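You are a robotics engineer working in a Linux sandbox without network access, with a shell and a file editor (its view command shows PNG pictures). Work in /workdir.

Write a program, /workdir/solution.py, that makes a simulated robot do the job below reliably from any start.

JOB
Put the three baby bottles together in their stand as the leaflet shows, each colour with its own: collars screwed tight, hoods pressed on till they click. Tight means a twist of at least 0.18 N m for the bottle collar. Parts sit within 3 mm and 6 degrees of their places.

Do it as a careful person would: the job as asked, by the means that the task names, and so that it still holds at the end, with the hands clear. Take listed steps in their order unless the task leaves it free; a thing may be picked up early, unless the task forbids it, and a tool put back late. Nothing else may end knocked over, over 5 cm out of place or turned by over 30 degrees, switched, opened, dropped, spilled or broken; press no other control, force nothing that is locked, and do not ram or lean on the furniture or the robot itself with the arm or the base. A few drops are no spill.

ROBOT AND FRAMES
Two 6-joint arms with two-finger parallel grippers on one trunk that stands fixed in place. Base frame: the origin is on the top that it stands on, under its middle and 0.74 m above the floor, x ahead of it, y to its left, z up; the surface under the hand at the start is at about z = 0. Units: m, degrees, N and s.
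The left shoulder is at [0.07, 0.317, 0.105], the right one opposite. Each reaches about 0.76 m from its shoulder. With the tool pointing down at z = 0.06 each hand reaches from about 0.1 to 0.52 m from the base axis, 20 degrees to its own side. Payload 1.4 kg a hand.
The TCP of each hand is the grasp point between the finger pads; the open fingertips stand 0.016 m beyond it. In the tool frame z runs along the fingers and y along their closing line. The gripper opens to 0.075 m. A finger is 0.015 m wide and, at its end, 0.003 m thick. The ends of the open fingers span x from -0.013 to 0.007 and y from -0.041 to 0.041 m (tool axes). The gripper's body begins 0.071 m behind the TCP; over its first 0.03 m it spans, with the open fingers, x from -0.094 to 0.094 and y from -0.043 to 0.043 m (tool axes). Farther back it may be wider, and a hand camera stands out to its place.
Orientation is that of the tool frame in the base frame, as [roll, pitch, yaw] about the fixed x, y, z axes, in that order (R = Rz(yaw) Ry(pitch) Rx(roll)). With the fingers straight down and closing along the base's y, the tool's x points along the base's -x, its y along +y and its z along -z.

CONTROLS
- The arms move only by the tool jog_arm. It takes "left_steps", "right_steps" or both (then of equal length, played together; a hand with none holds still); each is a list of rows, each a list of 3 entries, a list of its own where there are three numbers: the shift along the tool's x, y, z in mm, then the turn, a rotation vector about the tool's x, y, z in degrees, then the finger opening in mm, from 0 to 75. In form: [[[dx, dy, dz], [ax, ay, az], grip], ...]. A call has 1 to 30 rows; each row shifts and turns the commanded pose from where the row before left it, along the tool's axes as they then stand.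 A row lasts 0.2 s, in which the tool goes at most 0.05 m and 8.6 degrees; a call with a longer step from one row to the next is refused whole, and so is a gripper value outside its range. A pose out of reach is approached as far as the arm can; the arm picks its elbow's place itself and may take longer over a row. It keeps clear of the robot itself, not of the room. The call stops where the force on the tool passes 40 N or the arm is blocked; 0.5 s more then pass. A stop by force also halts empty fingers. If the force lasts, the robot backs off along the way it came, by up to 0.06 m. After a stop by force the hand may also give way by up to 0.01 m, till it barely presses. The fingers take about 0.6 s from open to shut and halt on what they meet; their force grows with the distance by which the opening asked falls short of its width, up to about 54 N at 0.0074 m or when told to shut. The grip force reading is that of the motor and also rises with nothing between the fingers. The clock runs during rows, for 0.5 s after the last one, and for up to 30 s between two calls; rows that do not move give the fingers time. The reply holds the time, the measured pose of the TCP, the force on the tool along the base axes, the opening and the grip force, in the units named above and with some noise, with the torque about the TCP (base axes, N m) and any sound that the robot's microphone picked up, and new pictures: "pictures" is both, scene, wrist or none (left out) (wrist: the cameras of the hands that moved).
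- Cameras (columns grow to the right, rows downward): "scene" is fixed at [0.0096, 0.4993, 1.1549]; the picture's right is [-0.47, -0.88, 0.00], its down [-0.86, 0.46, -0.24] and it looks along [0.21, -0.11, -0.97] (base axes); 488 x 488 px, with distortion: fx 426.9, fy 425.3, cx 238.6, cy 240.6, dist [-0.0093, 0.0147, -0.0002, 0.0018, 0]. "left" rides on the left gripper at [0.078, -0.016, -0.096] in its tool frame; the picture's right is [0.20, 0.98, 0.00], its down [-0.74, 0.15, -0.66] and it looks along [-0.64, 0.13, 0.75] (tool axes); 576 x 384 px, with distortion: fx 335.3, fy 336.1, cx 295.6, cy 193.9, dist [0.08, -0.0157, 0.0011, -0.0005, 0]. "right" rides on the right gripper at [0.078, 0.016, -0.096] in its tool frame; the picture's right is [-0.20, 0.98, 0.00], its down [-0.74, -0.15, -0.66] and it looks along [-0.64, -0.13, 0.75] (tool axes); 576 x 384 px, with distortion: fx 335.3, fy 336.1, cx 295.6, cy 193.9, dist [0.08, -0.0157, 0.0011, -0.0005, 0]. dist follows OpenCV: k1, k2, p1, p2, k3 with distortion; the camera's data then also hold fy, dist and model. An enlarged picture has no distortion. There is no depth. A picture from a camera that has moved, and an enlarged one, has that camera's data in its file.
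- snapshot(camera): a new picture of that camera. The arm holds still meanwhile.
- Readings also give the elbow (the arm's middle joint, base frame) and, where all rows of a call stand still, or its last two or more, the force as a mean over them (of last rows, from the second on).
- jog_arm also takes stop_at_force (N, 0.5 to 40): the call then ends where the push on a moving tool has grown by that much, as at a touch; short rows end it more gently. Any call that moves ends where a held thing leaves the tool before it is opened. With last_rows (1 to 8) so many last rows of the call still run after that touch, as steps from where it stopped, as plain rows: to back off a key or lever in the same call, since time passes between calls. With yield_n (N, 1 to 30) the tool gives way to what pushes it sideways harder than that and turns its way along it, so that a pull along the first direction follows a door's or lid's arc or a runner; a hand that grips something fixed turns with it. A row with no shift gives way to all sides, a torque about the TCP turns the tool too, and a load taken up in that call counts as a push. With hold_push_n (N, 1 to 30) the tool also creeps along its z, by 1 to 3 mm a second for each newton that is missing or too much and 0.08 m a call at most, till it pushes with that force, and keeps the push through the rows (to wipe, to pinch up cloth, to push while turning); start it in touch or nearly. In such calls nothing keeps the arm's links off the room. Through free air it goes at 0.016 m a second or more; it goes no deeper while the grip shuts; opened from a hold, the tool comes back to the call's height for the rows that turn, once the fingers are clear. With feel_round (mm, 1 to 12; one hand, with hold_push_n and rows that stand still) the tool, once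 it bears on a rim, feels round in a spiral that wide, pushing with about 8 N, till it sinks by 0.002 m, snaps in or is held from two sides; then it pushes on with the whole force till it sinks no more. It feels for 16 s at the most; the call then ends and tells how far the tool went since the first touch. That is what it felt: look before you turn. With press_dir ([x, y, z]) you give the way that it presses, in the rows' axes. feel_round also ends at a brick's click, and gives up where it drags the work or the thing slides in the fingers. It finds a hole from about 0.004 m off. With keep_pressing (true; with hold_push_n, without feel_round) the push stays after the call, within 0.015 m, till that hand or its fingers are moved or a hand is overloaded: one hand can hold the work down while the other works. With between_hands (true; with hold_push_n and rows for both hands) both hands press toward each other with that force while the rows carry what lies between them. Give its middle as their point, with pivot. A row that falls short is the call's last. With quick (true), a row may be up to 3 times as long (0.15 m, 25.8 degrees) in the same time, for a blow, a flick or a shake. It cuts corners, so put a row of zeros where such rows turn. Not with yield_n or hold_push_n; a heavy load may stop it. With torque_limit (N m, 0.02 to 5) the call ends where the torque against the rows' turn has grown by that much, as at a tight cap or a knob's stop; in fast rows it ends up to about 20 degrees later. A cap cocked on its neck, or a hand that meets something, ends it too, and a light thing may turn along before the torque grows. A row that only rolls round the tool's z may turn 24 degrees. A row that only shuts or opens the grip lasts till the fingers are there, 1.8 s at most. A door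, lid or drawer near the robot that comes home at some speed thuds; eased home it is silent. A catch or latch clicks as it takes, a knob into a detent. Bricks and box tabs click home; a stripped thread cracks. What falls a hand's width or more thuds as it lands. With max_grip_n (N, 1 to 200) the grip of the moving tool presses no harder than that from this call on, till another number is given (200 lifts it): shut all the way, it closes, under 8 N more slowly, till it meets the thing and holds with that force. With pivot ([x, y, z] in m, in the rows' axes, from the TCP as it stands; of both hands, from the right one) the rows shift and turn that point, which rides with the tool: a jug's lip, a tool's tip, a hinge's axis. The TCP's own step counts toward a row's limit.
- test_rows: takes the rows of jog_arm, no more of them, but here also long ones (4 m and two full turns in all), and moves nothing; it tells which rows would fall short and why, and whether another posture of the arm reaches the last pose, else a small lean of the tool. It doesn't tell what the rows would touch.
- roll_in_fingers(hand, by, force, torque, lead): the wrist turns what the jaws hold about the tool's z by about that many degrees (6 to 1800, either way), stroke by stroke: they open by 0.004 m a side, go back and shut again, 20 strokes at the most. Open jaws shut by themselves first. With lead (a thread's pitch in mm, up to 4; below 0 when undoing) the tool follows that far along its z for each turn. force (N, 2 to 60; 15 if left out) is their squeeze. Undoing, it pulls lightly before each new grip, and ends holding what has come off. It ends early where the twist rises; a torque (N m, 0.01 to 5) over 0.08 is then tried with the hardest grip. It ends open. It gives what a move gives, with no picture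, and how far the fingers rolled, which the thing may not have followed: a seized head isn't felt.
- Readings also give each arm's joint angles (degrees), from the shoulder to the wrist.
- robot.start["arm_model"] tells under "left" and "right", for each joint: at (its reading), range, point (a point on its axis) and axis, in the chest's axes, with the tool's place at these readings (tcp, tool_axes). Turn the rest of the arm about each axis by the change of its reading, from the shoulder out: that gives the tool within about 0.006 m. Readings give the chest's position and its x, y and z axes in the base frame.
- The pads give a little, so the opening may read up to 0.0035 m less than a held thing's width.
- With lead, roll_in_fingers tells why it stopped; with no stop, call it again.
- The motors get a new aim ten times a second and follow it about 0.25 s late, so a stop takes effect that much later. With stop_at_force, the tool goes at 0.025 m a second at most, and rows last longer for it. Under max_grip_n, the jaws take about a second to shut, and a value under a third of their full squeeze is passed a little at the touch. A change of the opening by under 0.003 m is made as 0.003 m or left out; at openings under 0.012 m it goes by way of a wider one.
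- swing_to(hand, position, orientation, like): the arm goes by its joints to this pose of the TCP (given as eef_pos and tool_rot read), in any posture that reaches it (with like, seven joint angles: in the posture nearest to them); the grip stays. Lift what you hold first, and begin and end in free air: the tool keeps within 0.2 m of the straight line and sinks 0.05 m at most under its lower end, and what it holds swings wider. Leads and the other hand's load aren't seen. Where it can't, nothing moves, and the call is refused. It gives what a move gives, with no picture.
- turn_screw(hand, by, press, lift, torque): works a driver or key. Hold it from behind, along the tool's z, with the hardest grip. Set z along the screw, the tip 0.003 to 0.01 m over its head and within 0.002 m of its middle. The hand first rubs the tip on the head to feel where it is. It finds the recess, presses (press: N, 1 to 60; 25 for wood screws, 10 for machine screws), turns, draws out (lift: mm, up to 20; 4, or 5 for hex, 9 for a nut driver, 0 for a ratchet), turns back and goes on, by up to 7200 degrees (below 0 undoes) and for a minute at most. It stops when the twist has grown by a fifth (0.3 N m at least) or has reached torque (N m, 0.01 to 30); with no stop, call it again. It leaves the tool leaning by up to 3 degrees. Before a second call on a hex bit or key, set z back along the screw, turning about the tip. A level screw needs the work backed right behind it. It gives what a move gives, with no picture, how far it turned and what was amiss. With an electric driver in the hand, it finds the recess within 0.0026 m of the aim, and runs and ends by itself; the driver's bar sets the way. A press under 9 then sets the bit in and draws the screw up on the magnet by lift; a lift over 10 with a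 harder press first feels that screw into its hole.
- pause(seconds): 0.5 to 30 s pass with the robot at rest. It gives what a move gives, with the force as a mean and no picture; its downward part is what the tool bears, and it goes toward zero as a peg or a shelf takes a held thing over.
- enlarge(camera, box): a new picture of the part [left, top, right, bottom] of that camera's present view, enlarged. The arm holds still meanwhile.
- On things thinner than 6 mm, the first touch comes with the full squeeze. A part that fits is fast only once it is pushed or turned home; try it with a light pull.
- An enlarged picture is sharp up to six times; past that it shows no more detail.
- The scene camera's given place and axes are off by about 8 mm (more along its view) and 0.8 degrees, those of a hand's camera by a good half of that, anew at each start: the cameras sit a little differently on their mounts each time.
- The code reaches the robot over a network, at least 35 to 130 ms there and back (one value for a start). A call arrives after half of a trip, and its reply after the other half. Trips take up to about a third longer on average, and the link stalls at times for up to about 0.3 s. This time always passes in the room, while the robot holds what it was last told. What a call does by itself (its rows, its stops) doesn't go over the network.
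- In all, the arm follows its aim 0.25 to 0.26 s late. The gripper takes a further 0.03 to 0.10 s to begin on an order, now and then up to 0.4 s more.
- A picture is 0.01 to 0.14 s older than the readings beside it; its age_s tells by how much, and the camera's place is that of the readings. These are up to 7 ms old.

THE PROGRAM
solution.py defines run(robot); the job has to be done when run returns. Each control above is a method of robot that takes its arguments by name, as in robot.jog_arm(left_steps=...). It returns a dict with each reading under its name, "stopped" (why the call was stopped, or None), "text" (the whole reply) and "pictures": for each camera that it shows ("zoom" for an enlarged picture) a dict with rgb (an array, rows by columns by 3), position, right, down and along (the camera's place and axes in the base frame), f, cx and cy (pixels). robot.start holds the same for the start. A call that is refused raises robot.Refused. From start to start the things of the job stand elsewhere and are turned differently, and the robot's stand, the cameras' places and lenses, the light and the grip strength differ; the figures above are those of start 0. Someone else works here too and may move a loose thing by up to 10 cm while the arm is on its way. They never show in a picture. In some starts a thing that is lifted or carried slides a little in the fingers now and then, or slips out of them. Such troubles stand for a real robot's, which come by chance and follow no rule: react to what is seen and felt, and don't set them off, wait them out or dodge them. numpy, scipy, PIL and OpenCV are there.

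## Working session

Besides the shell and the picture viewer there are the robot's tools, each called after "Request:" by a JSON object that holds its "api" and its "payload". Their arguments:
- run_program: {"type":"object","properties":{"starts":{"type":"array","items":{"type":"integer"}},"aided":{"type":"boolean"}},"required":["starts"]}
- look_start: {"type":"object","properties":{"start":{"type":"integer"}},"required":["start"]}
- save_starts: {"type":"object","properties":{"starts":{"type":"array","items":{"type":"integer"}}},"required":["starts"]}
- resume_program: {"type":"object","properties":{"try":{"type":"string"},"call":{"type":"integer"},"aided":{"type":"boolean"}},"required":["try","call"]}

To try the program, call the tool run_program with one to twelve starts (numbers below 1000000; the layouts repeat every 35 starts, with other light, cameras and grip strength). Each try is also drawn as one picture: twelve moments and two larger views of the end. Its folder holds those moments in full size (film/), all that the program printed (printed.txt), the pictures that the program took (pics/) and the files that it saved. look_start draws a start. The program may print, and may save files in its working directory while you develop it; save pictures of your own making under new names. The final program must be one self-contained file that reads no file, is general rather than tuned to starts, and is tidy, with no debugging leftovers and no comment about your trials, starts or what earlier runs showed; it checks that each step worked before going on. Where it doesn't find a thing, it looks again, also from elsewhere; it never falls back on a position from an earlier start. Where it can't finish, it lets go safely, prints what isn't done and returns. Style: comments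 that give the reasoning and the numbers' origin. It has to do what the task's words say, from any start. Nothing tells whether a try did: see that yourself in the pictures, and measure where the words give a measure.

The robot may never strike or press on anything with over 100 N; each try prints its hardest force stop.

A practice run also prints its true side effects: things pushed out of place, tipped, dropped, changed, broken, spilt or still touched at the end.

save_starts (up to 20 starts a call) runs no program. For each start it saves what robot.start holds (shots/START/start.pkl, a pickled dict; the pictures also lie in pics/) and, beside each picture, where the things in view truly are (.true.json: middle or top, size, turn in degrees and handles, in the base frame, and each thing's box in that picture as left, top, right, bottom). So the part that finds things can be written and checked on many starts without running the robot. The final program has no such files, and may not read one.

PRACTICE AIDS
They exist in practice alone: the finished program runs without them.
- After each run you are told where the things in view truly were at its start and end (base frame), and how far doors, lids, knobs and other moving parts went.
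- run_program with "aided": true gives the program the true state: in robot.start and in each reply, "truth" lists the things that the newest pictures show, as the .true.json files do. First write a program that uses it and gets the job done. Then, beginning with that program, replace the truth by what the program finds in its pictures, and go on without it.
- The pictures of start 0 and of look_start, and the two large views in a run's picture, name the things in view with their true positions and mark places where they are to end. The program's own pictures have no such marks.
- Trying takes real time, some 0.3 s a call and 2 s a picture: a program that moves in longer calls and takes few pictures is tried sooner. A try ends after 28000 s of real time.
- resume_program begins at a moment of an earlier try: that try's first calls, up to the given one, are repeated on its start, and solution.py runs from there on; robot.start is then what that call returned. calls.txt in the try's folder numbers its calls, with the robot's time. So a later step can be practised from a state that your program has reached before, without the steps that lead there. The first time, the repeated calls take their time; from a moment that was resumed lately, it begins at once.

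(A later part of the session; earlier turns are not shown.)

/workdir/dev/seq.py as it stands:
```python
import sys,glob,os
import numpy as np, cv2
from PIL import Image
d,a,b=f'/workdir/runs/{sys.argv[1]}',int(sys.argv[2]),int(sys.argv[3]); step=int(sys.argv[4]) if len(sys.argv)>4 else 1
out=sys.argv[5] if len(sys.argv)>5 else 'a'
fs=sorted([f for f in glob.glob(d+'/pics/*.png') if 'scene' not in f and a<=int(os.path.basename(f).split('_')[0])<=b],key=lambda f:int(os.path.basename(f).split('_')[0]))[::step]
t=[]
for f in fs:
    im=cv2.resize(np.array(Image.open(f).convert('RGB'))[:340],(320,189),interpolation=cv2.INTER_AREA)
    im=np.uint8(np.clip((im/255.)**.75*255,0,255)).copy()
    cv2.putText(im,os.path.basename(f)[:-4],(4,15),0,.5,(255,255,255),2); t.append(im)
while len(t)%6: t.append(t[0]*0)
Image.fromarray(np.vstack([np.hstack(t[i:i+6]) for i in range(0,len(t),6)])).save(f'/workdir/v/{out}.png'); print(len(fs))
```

View /workdir/v/a.png

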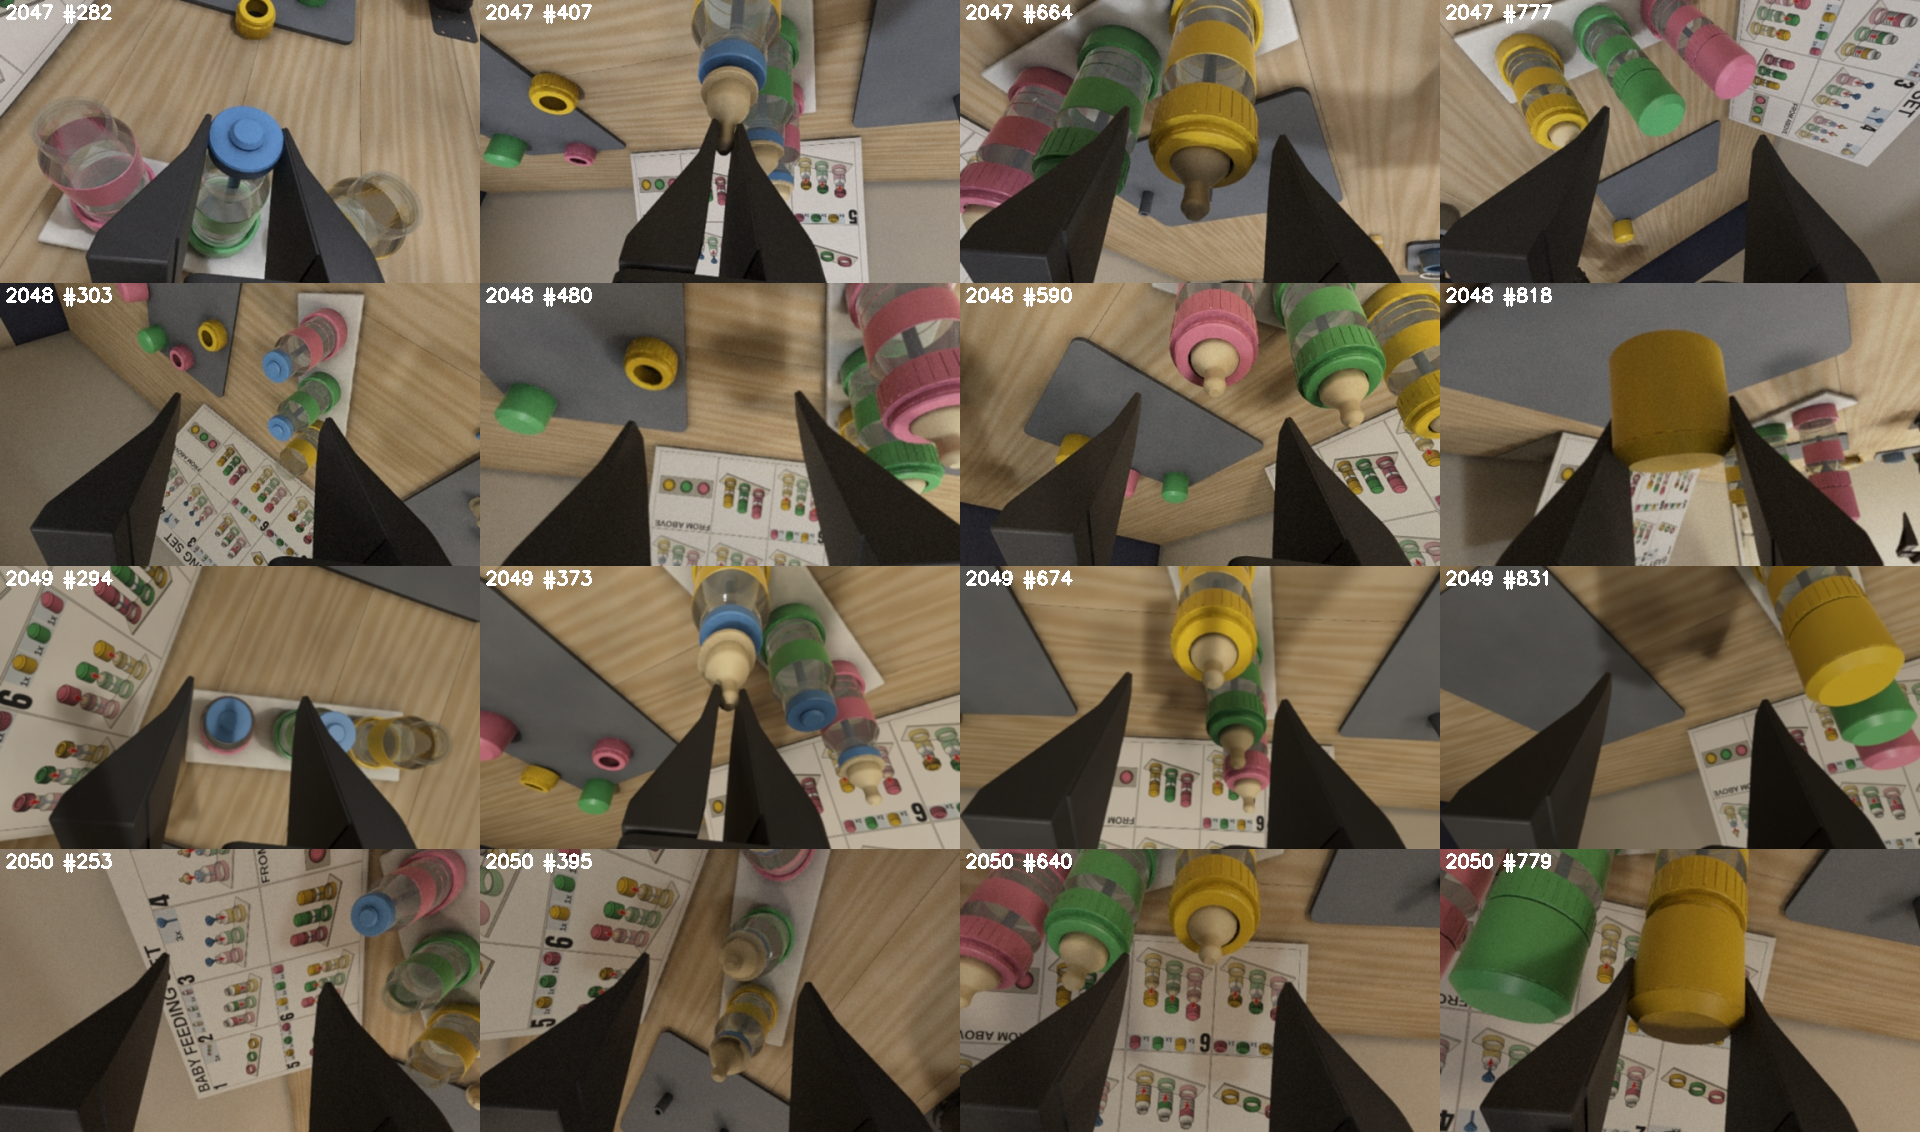

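View /workdir/v/b.png

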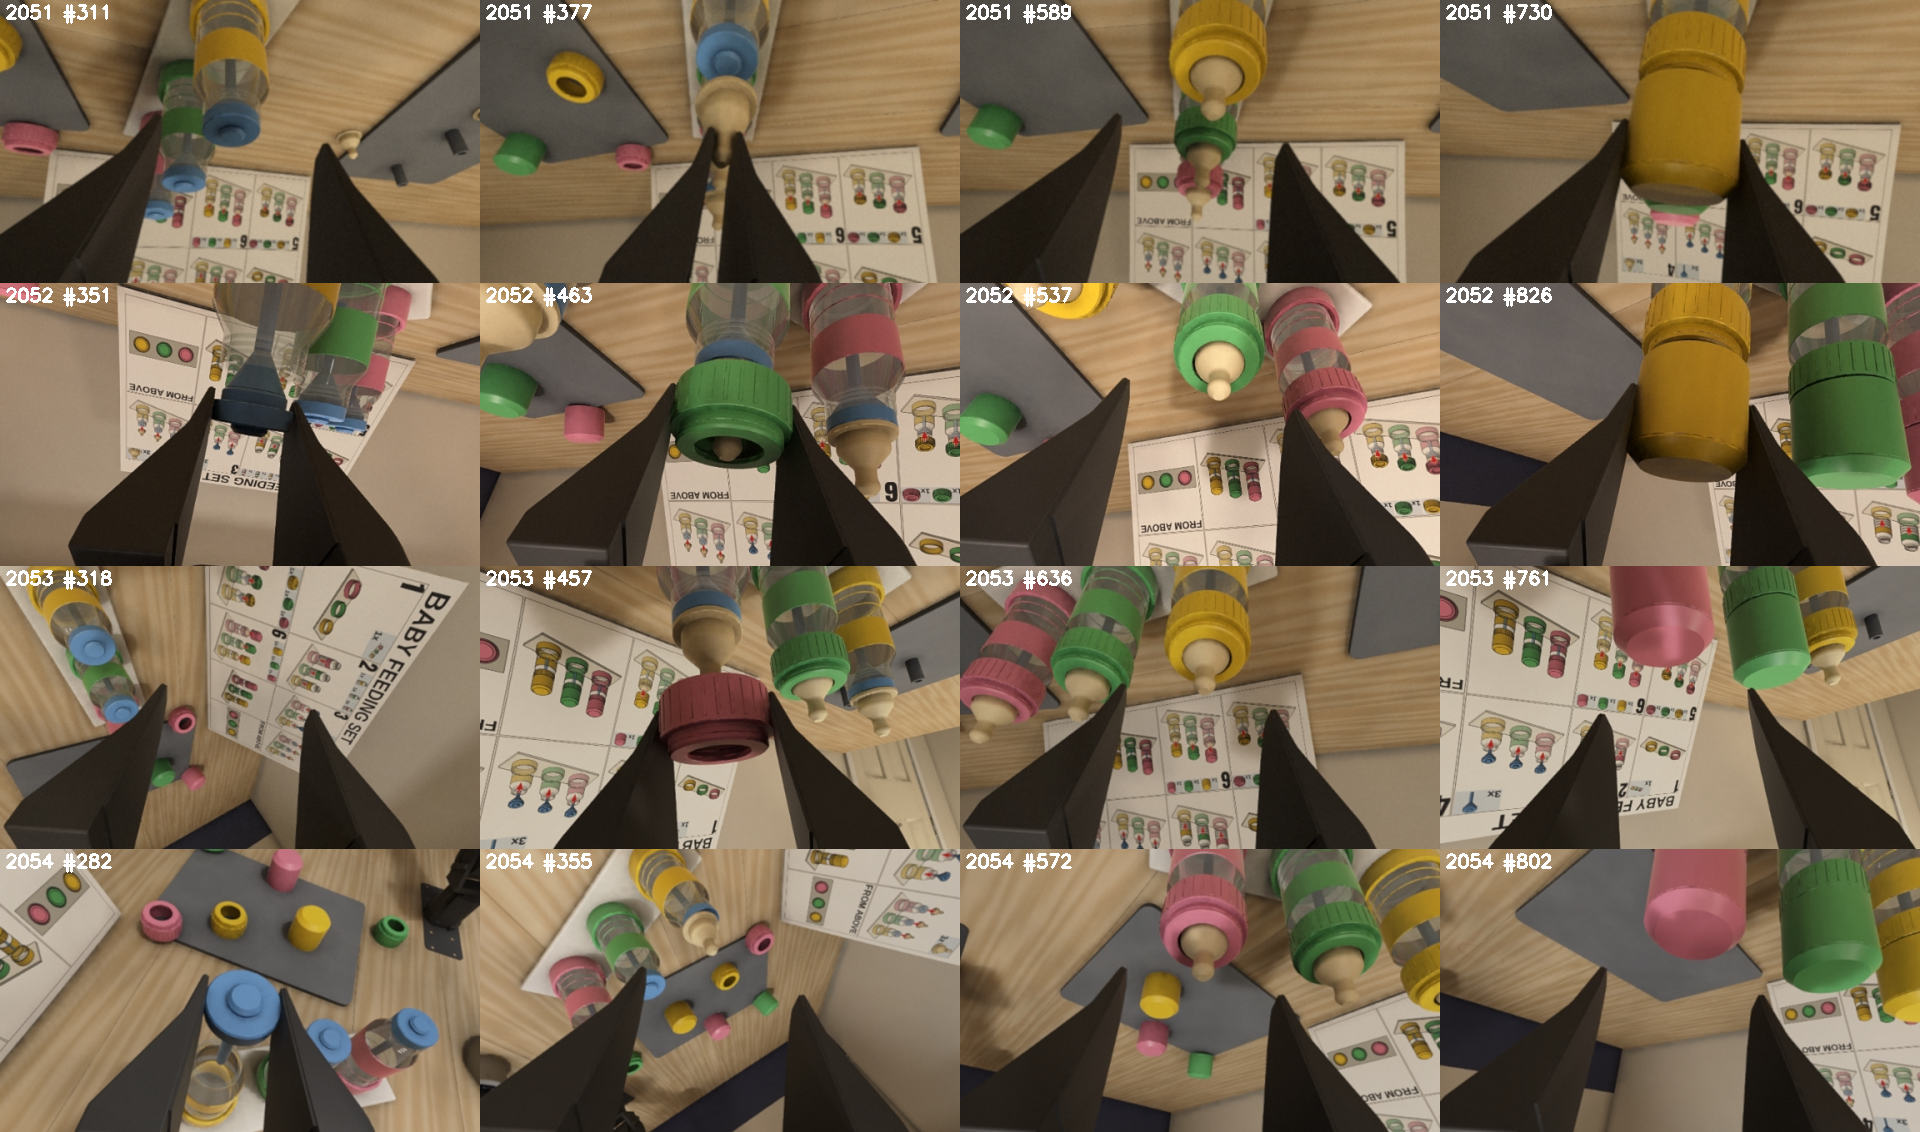

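View /workdir/v/c.png

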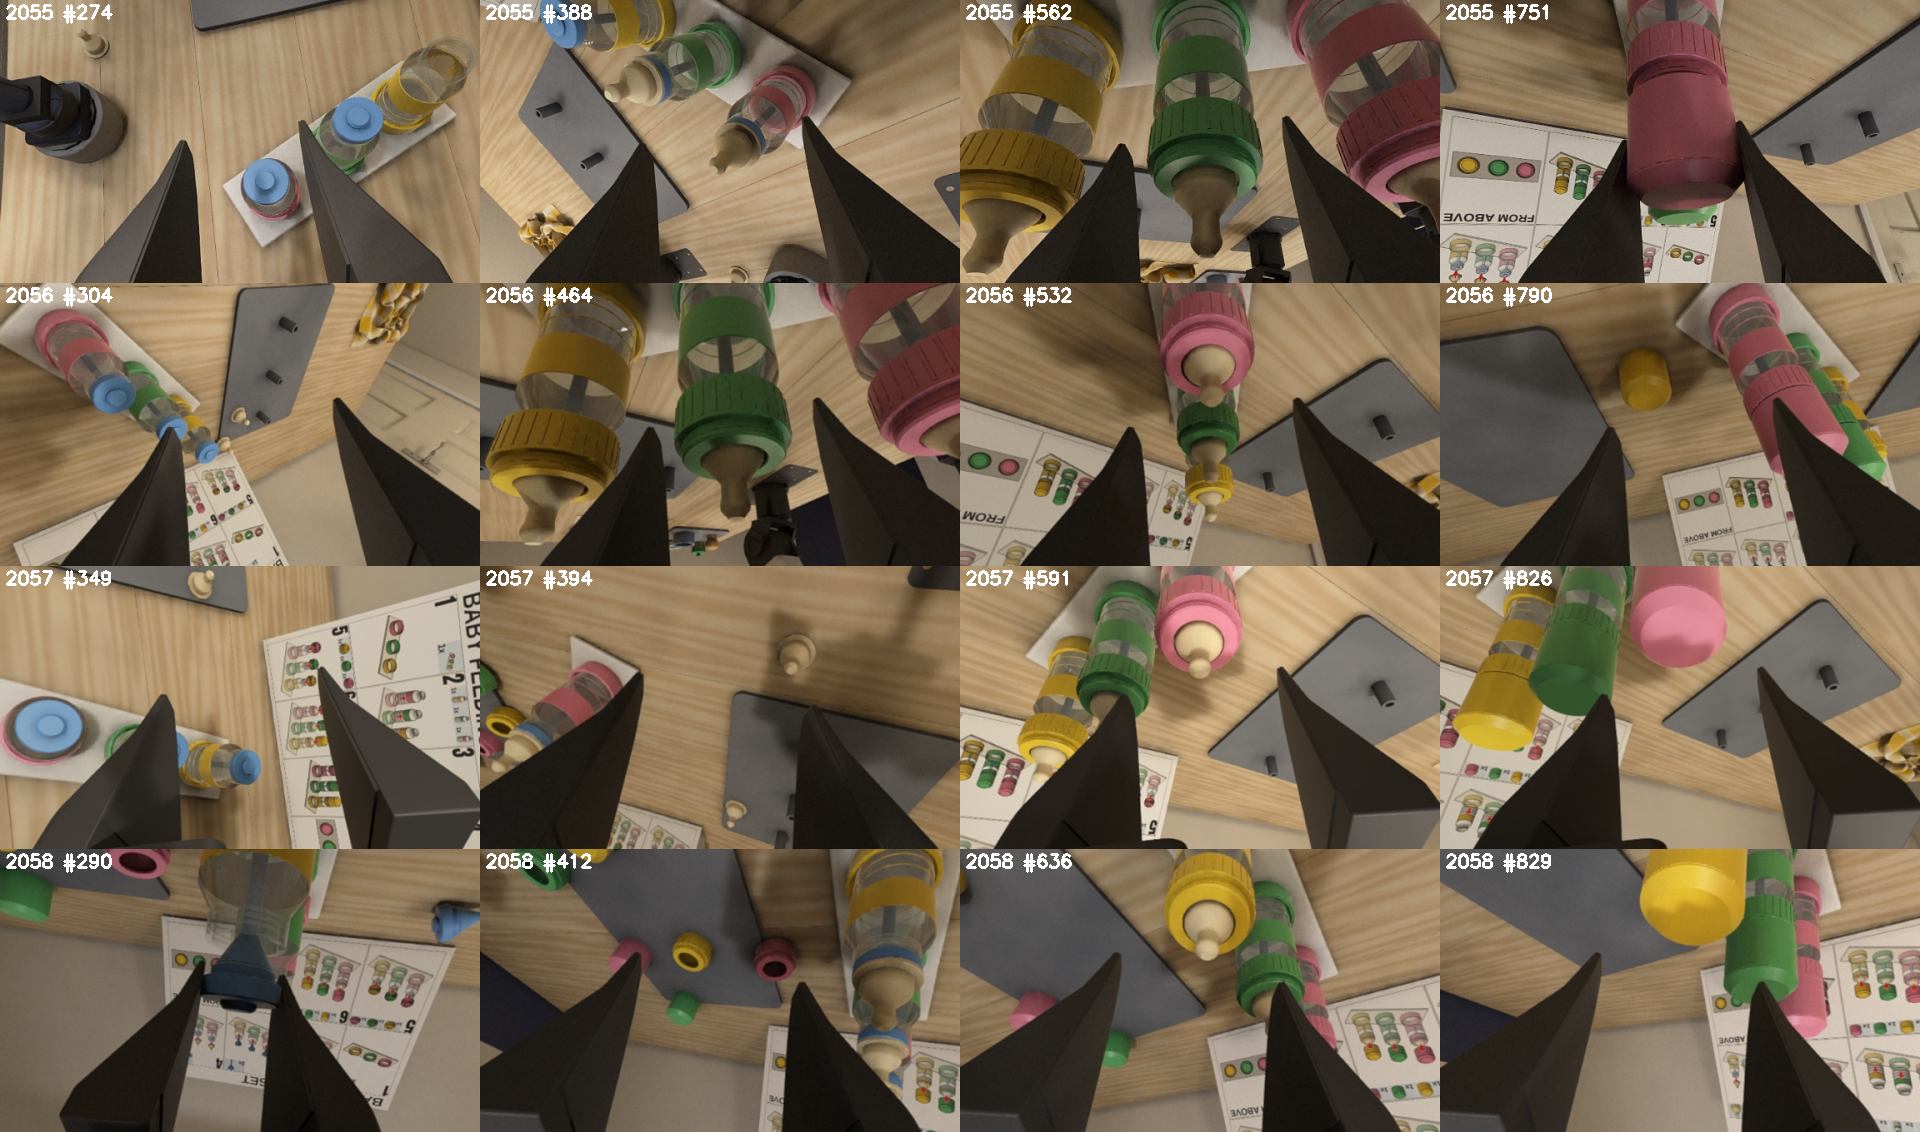

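View /workdir/v/d.png

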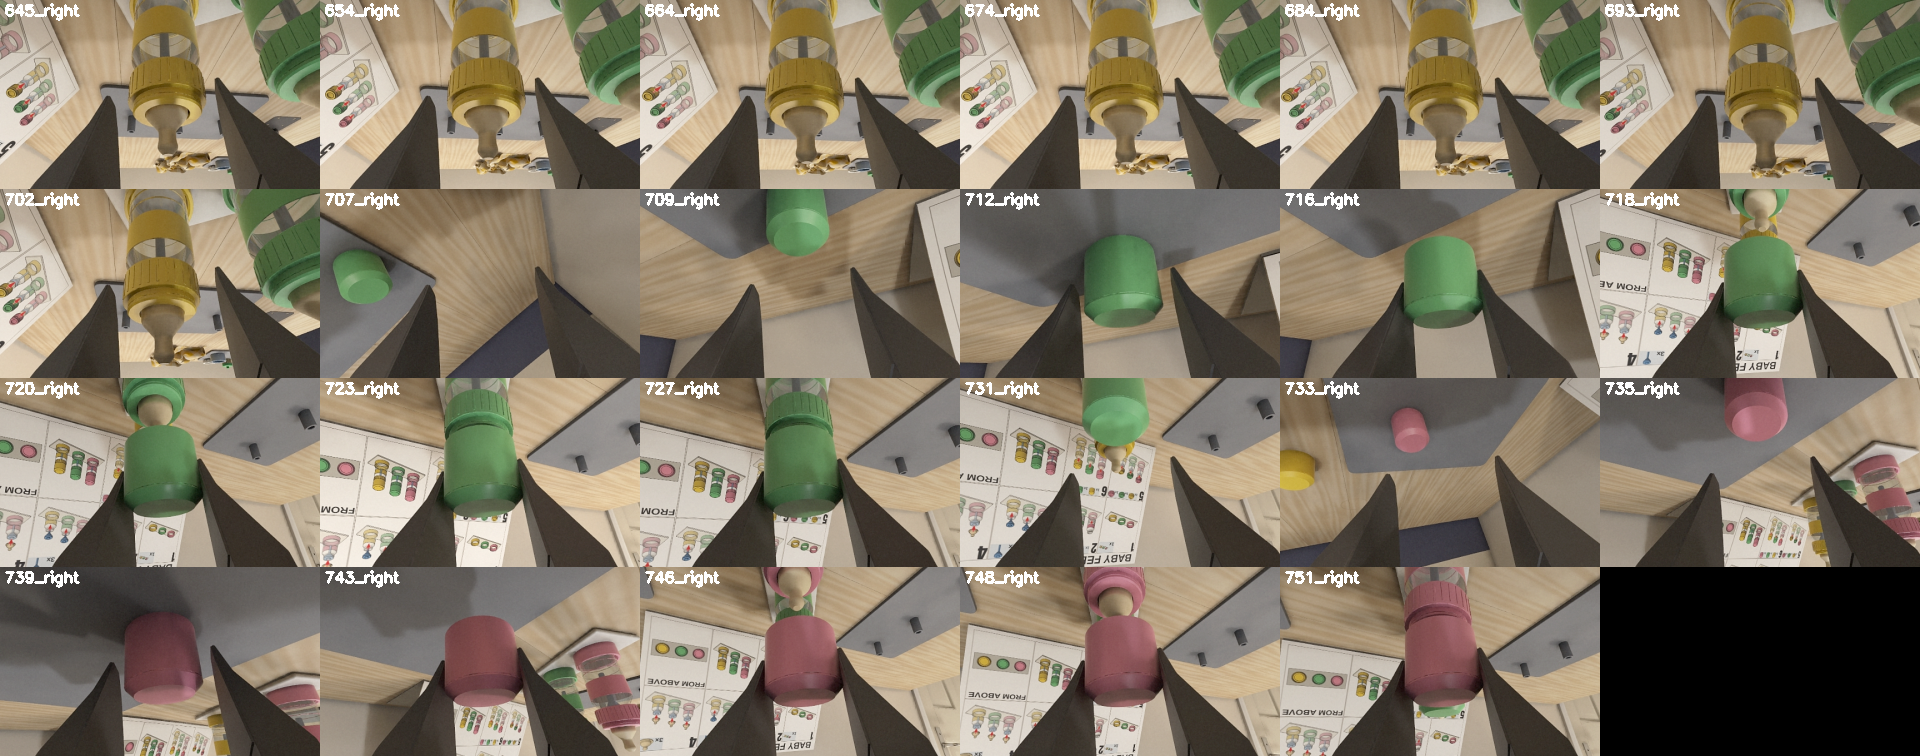

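```bash
cd /workdir && python3 dev/seq.py 063_start2055 748 830 1 a; python3 dev/seq.py 063_start2049 285 420 1 b; python3 dev/seq.py 063_start2054 290 440 1 c; python3 dev/seq.py 063_start2057 320 420 1 d; python3 dev/seq.py 063_start2056 520 720 1 e; ls runs/063_start2055/pics | tail -4
```

```text
12
45
51
30
26
782_right.json
782_right.png
796_right.json
796_right.png
```

View /workdir/v/a.png

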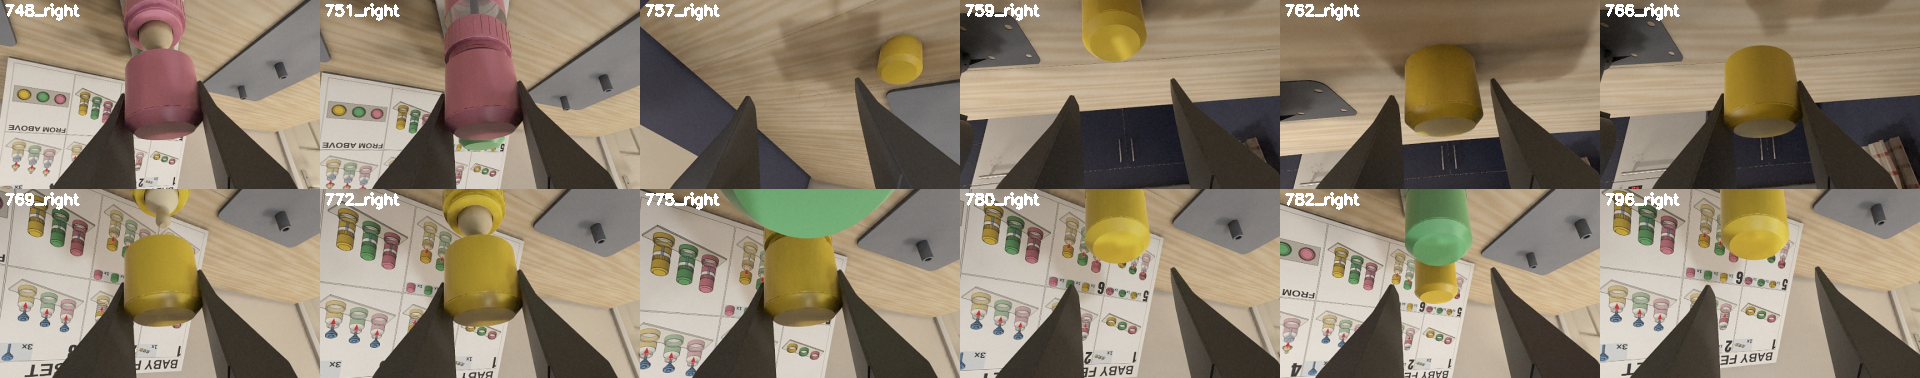

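View /workdir/v/b.png

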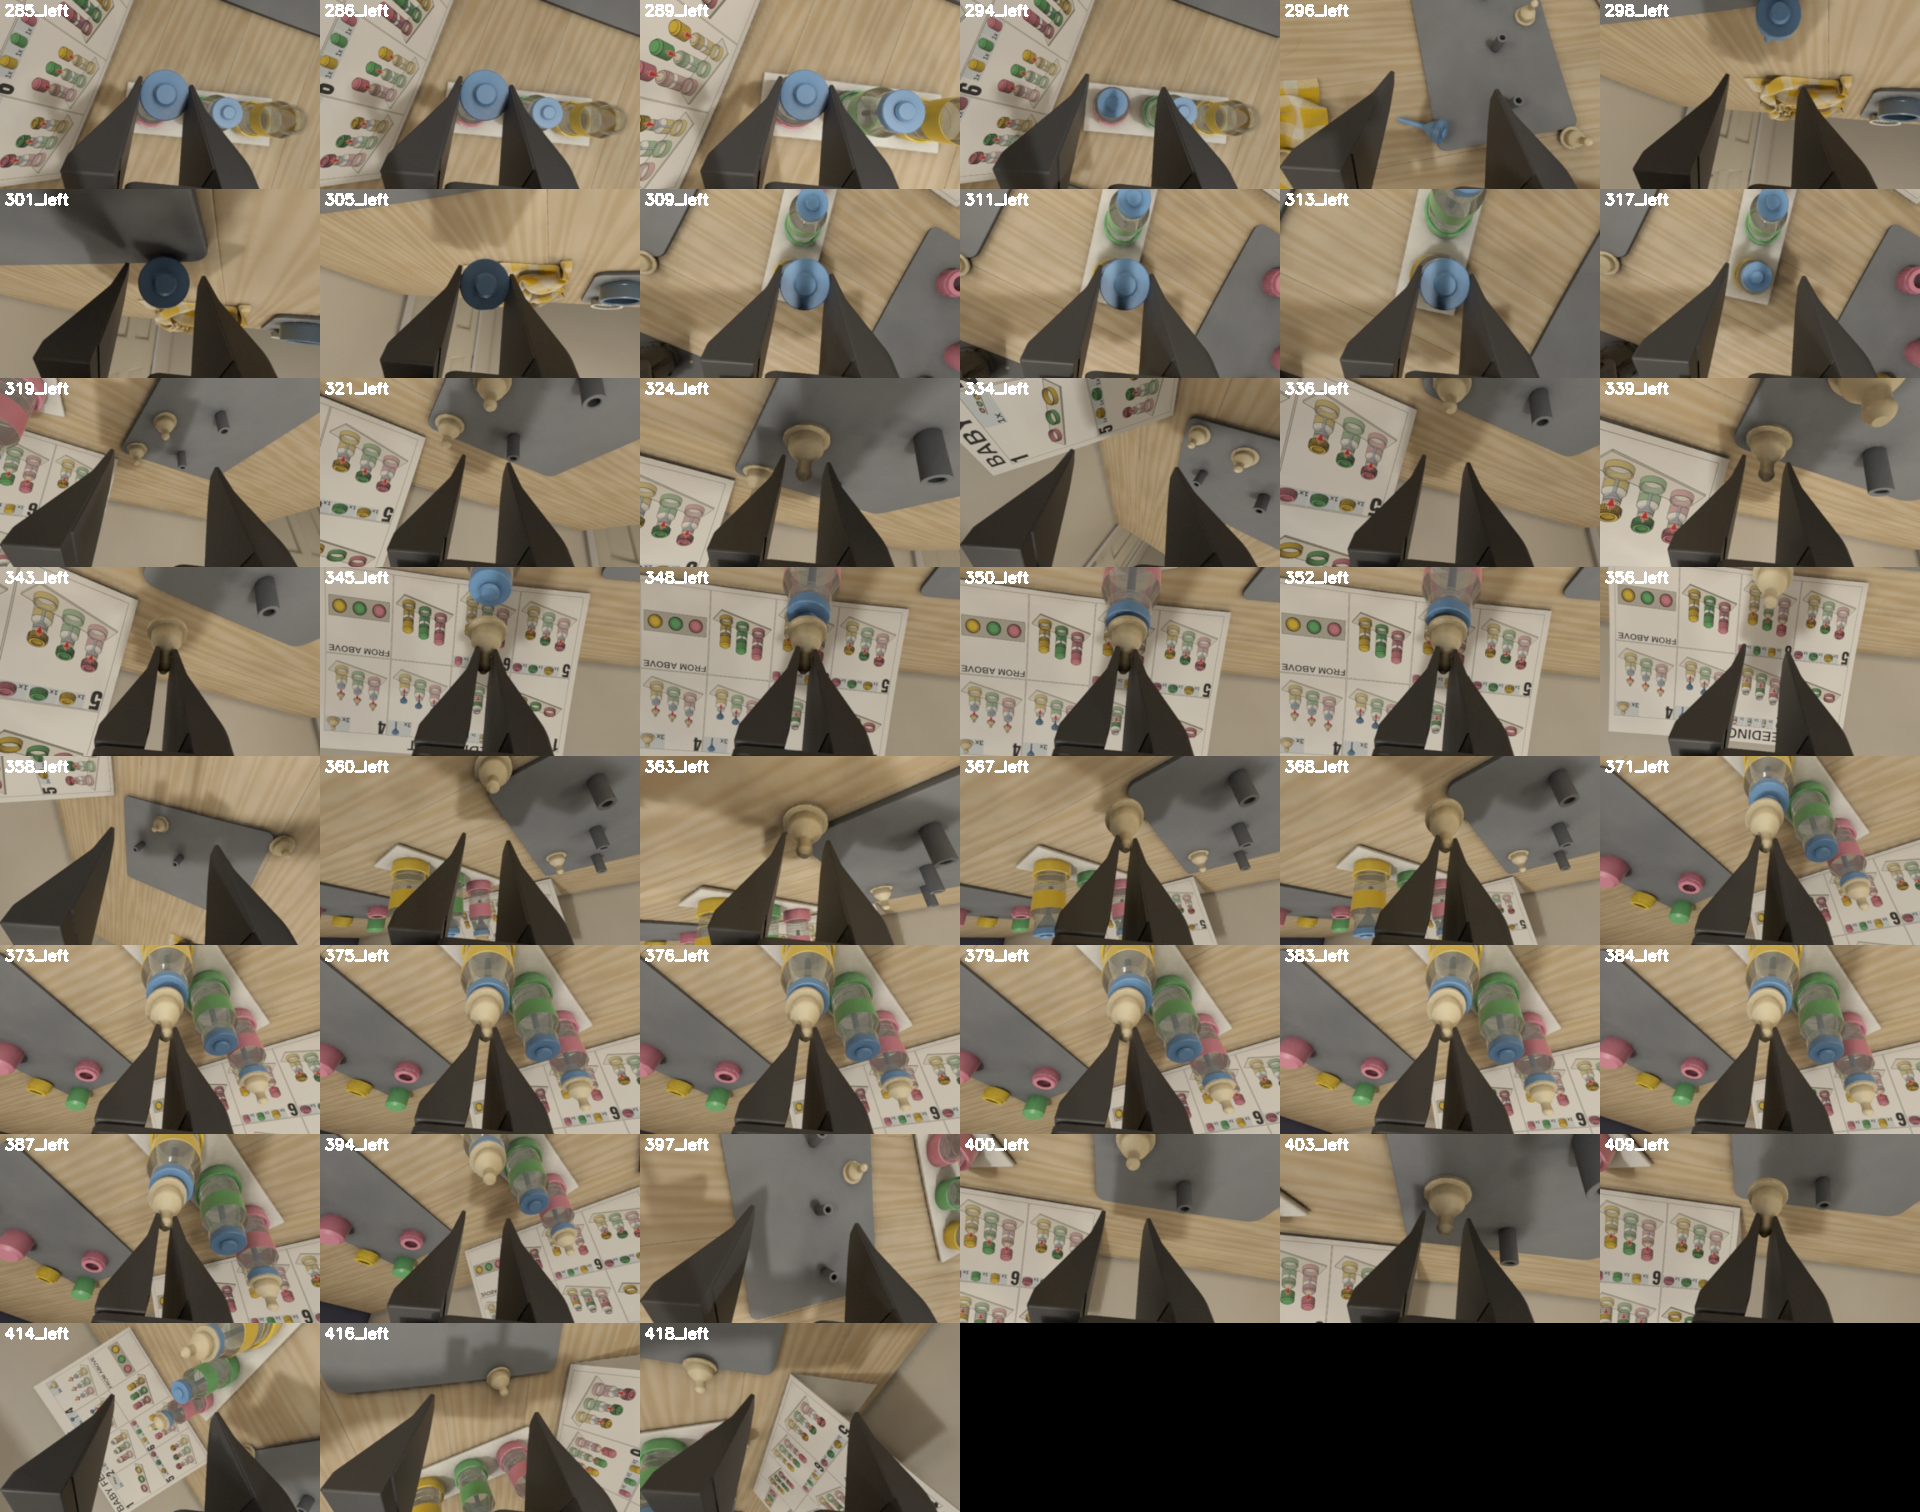

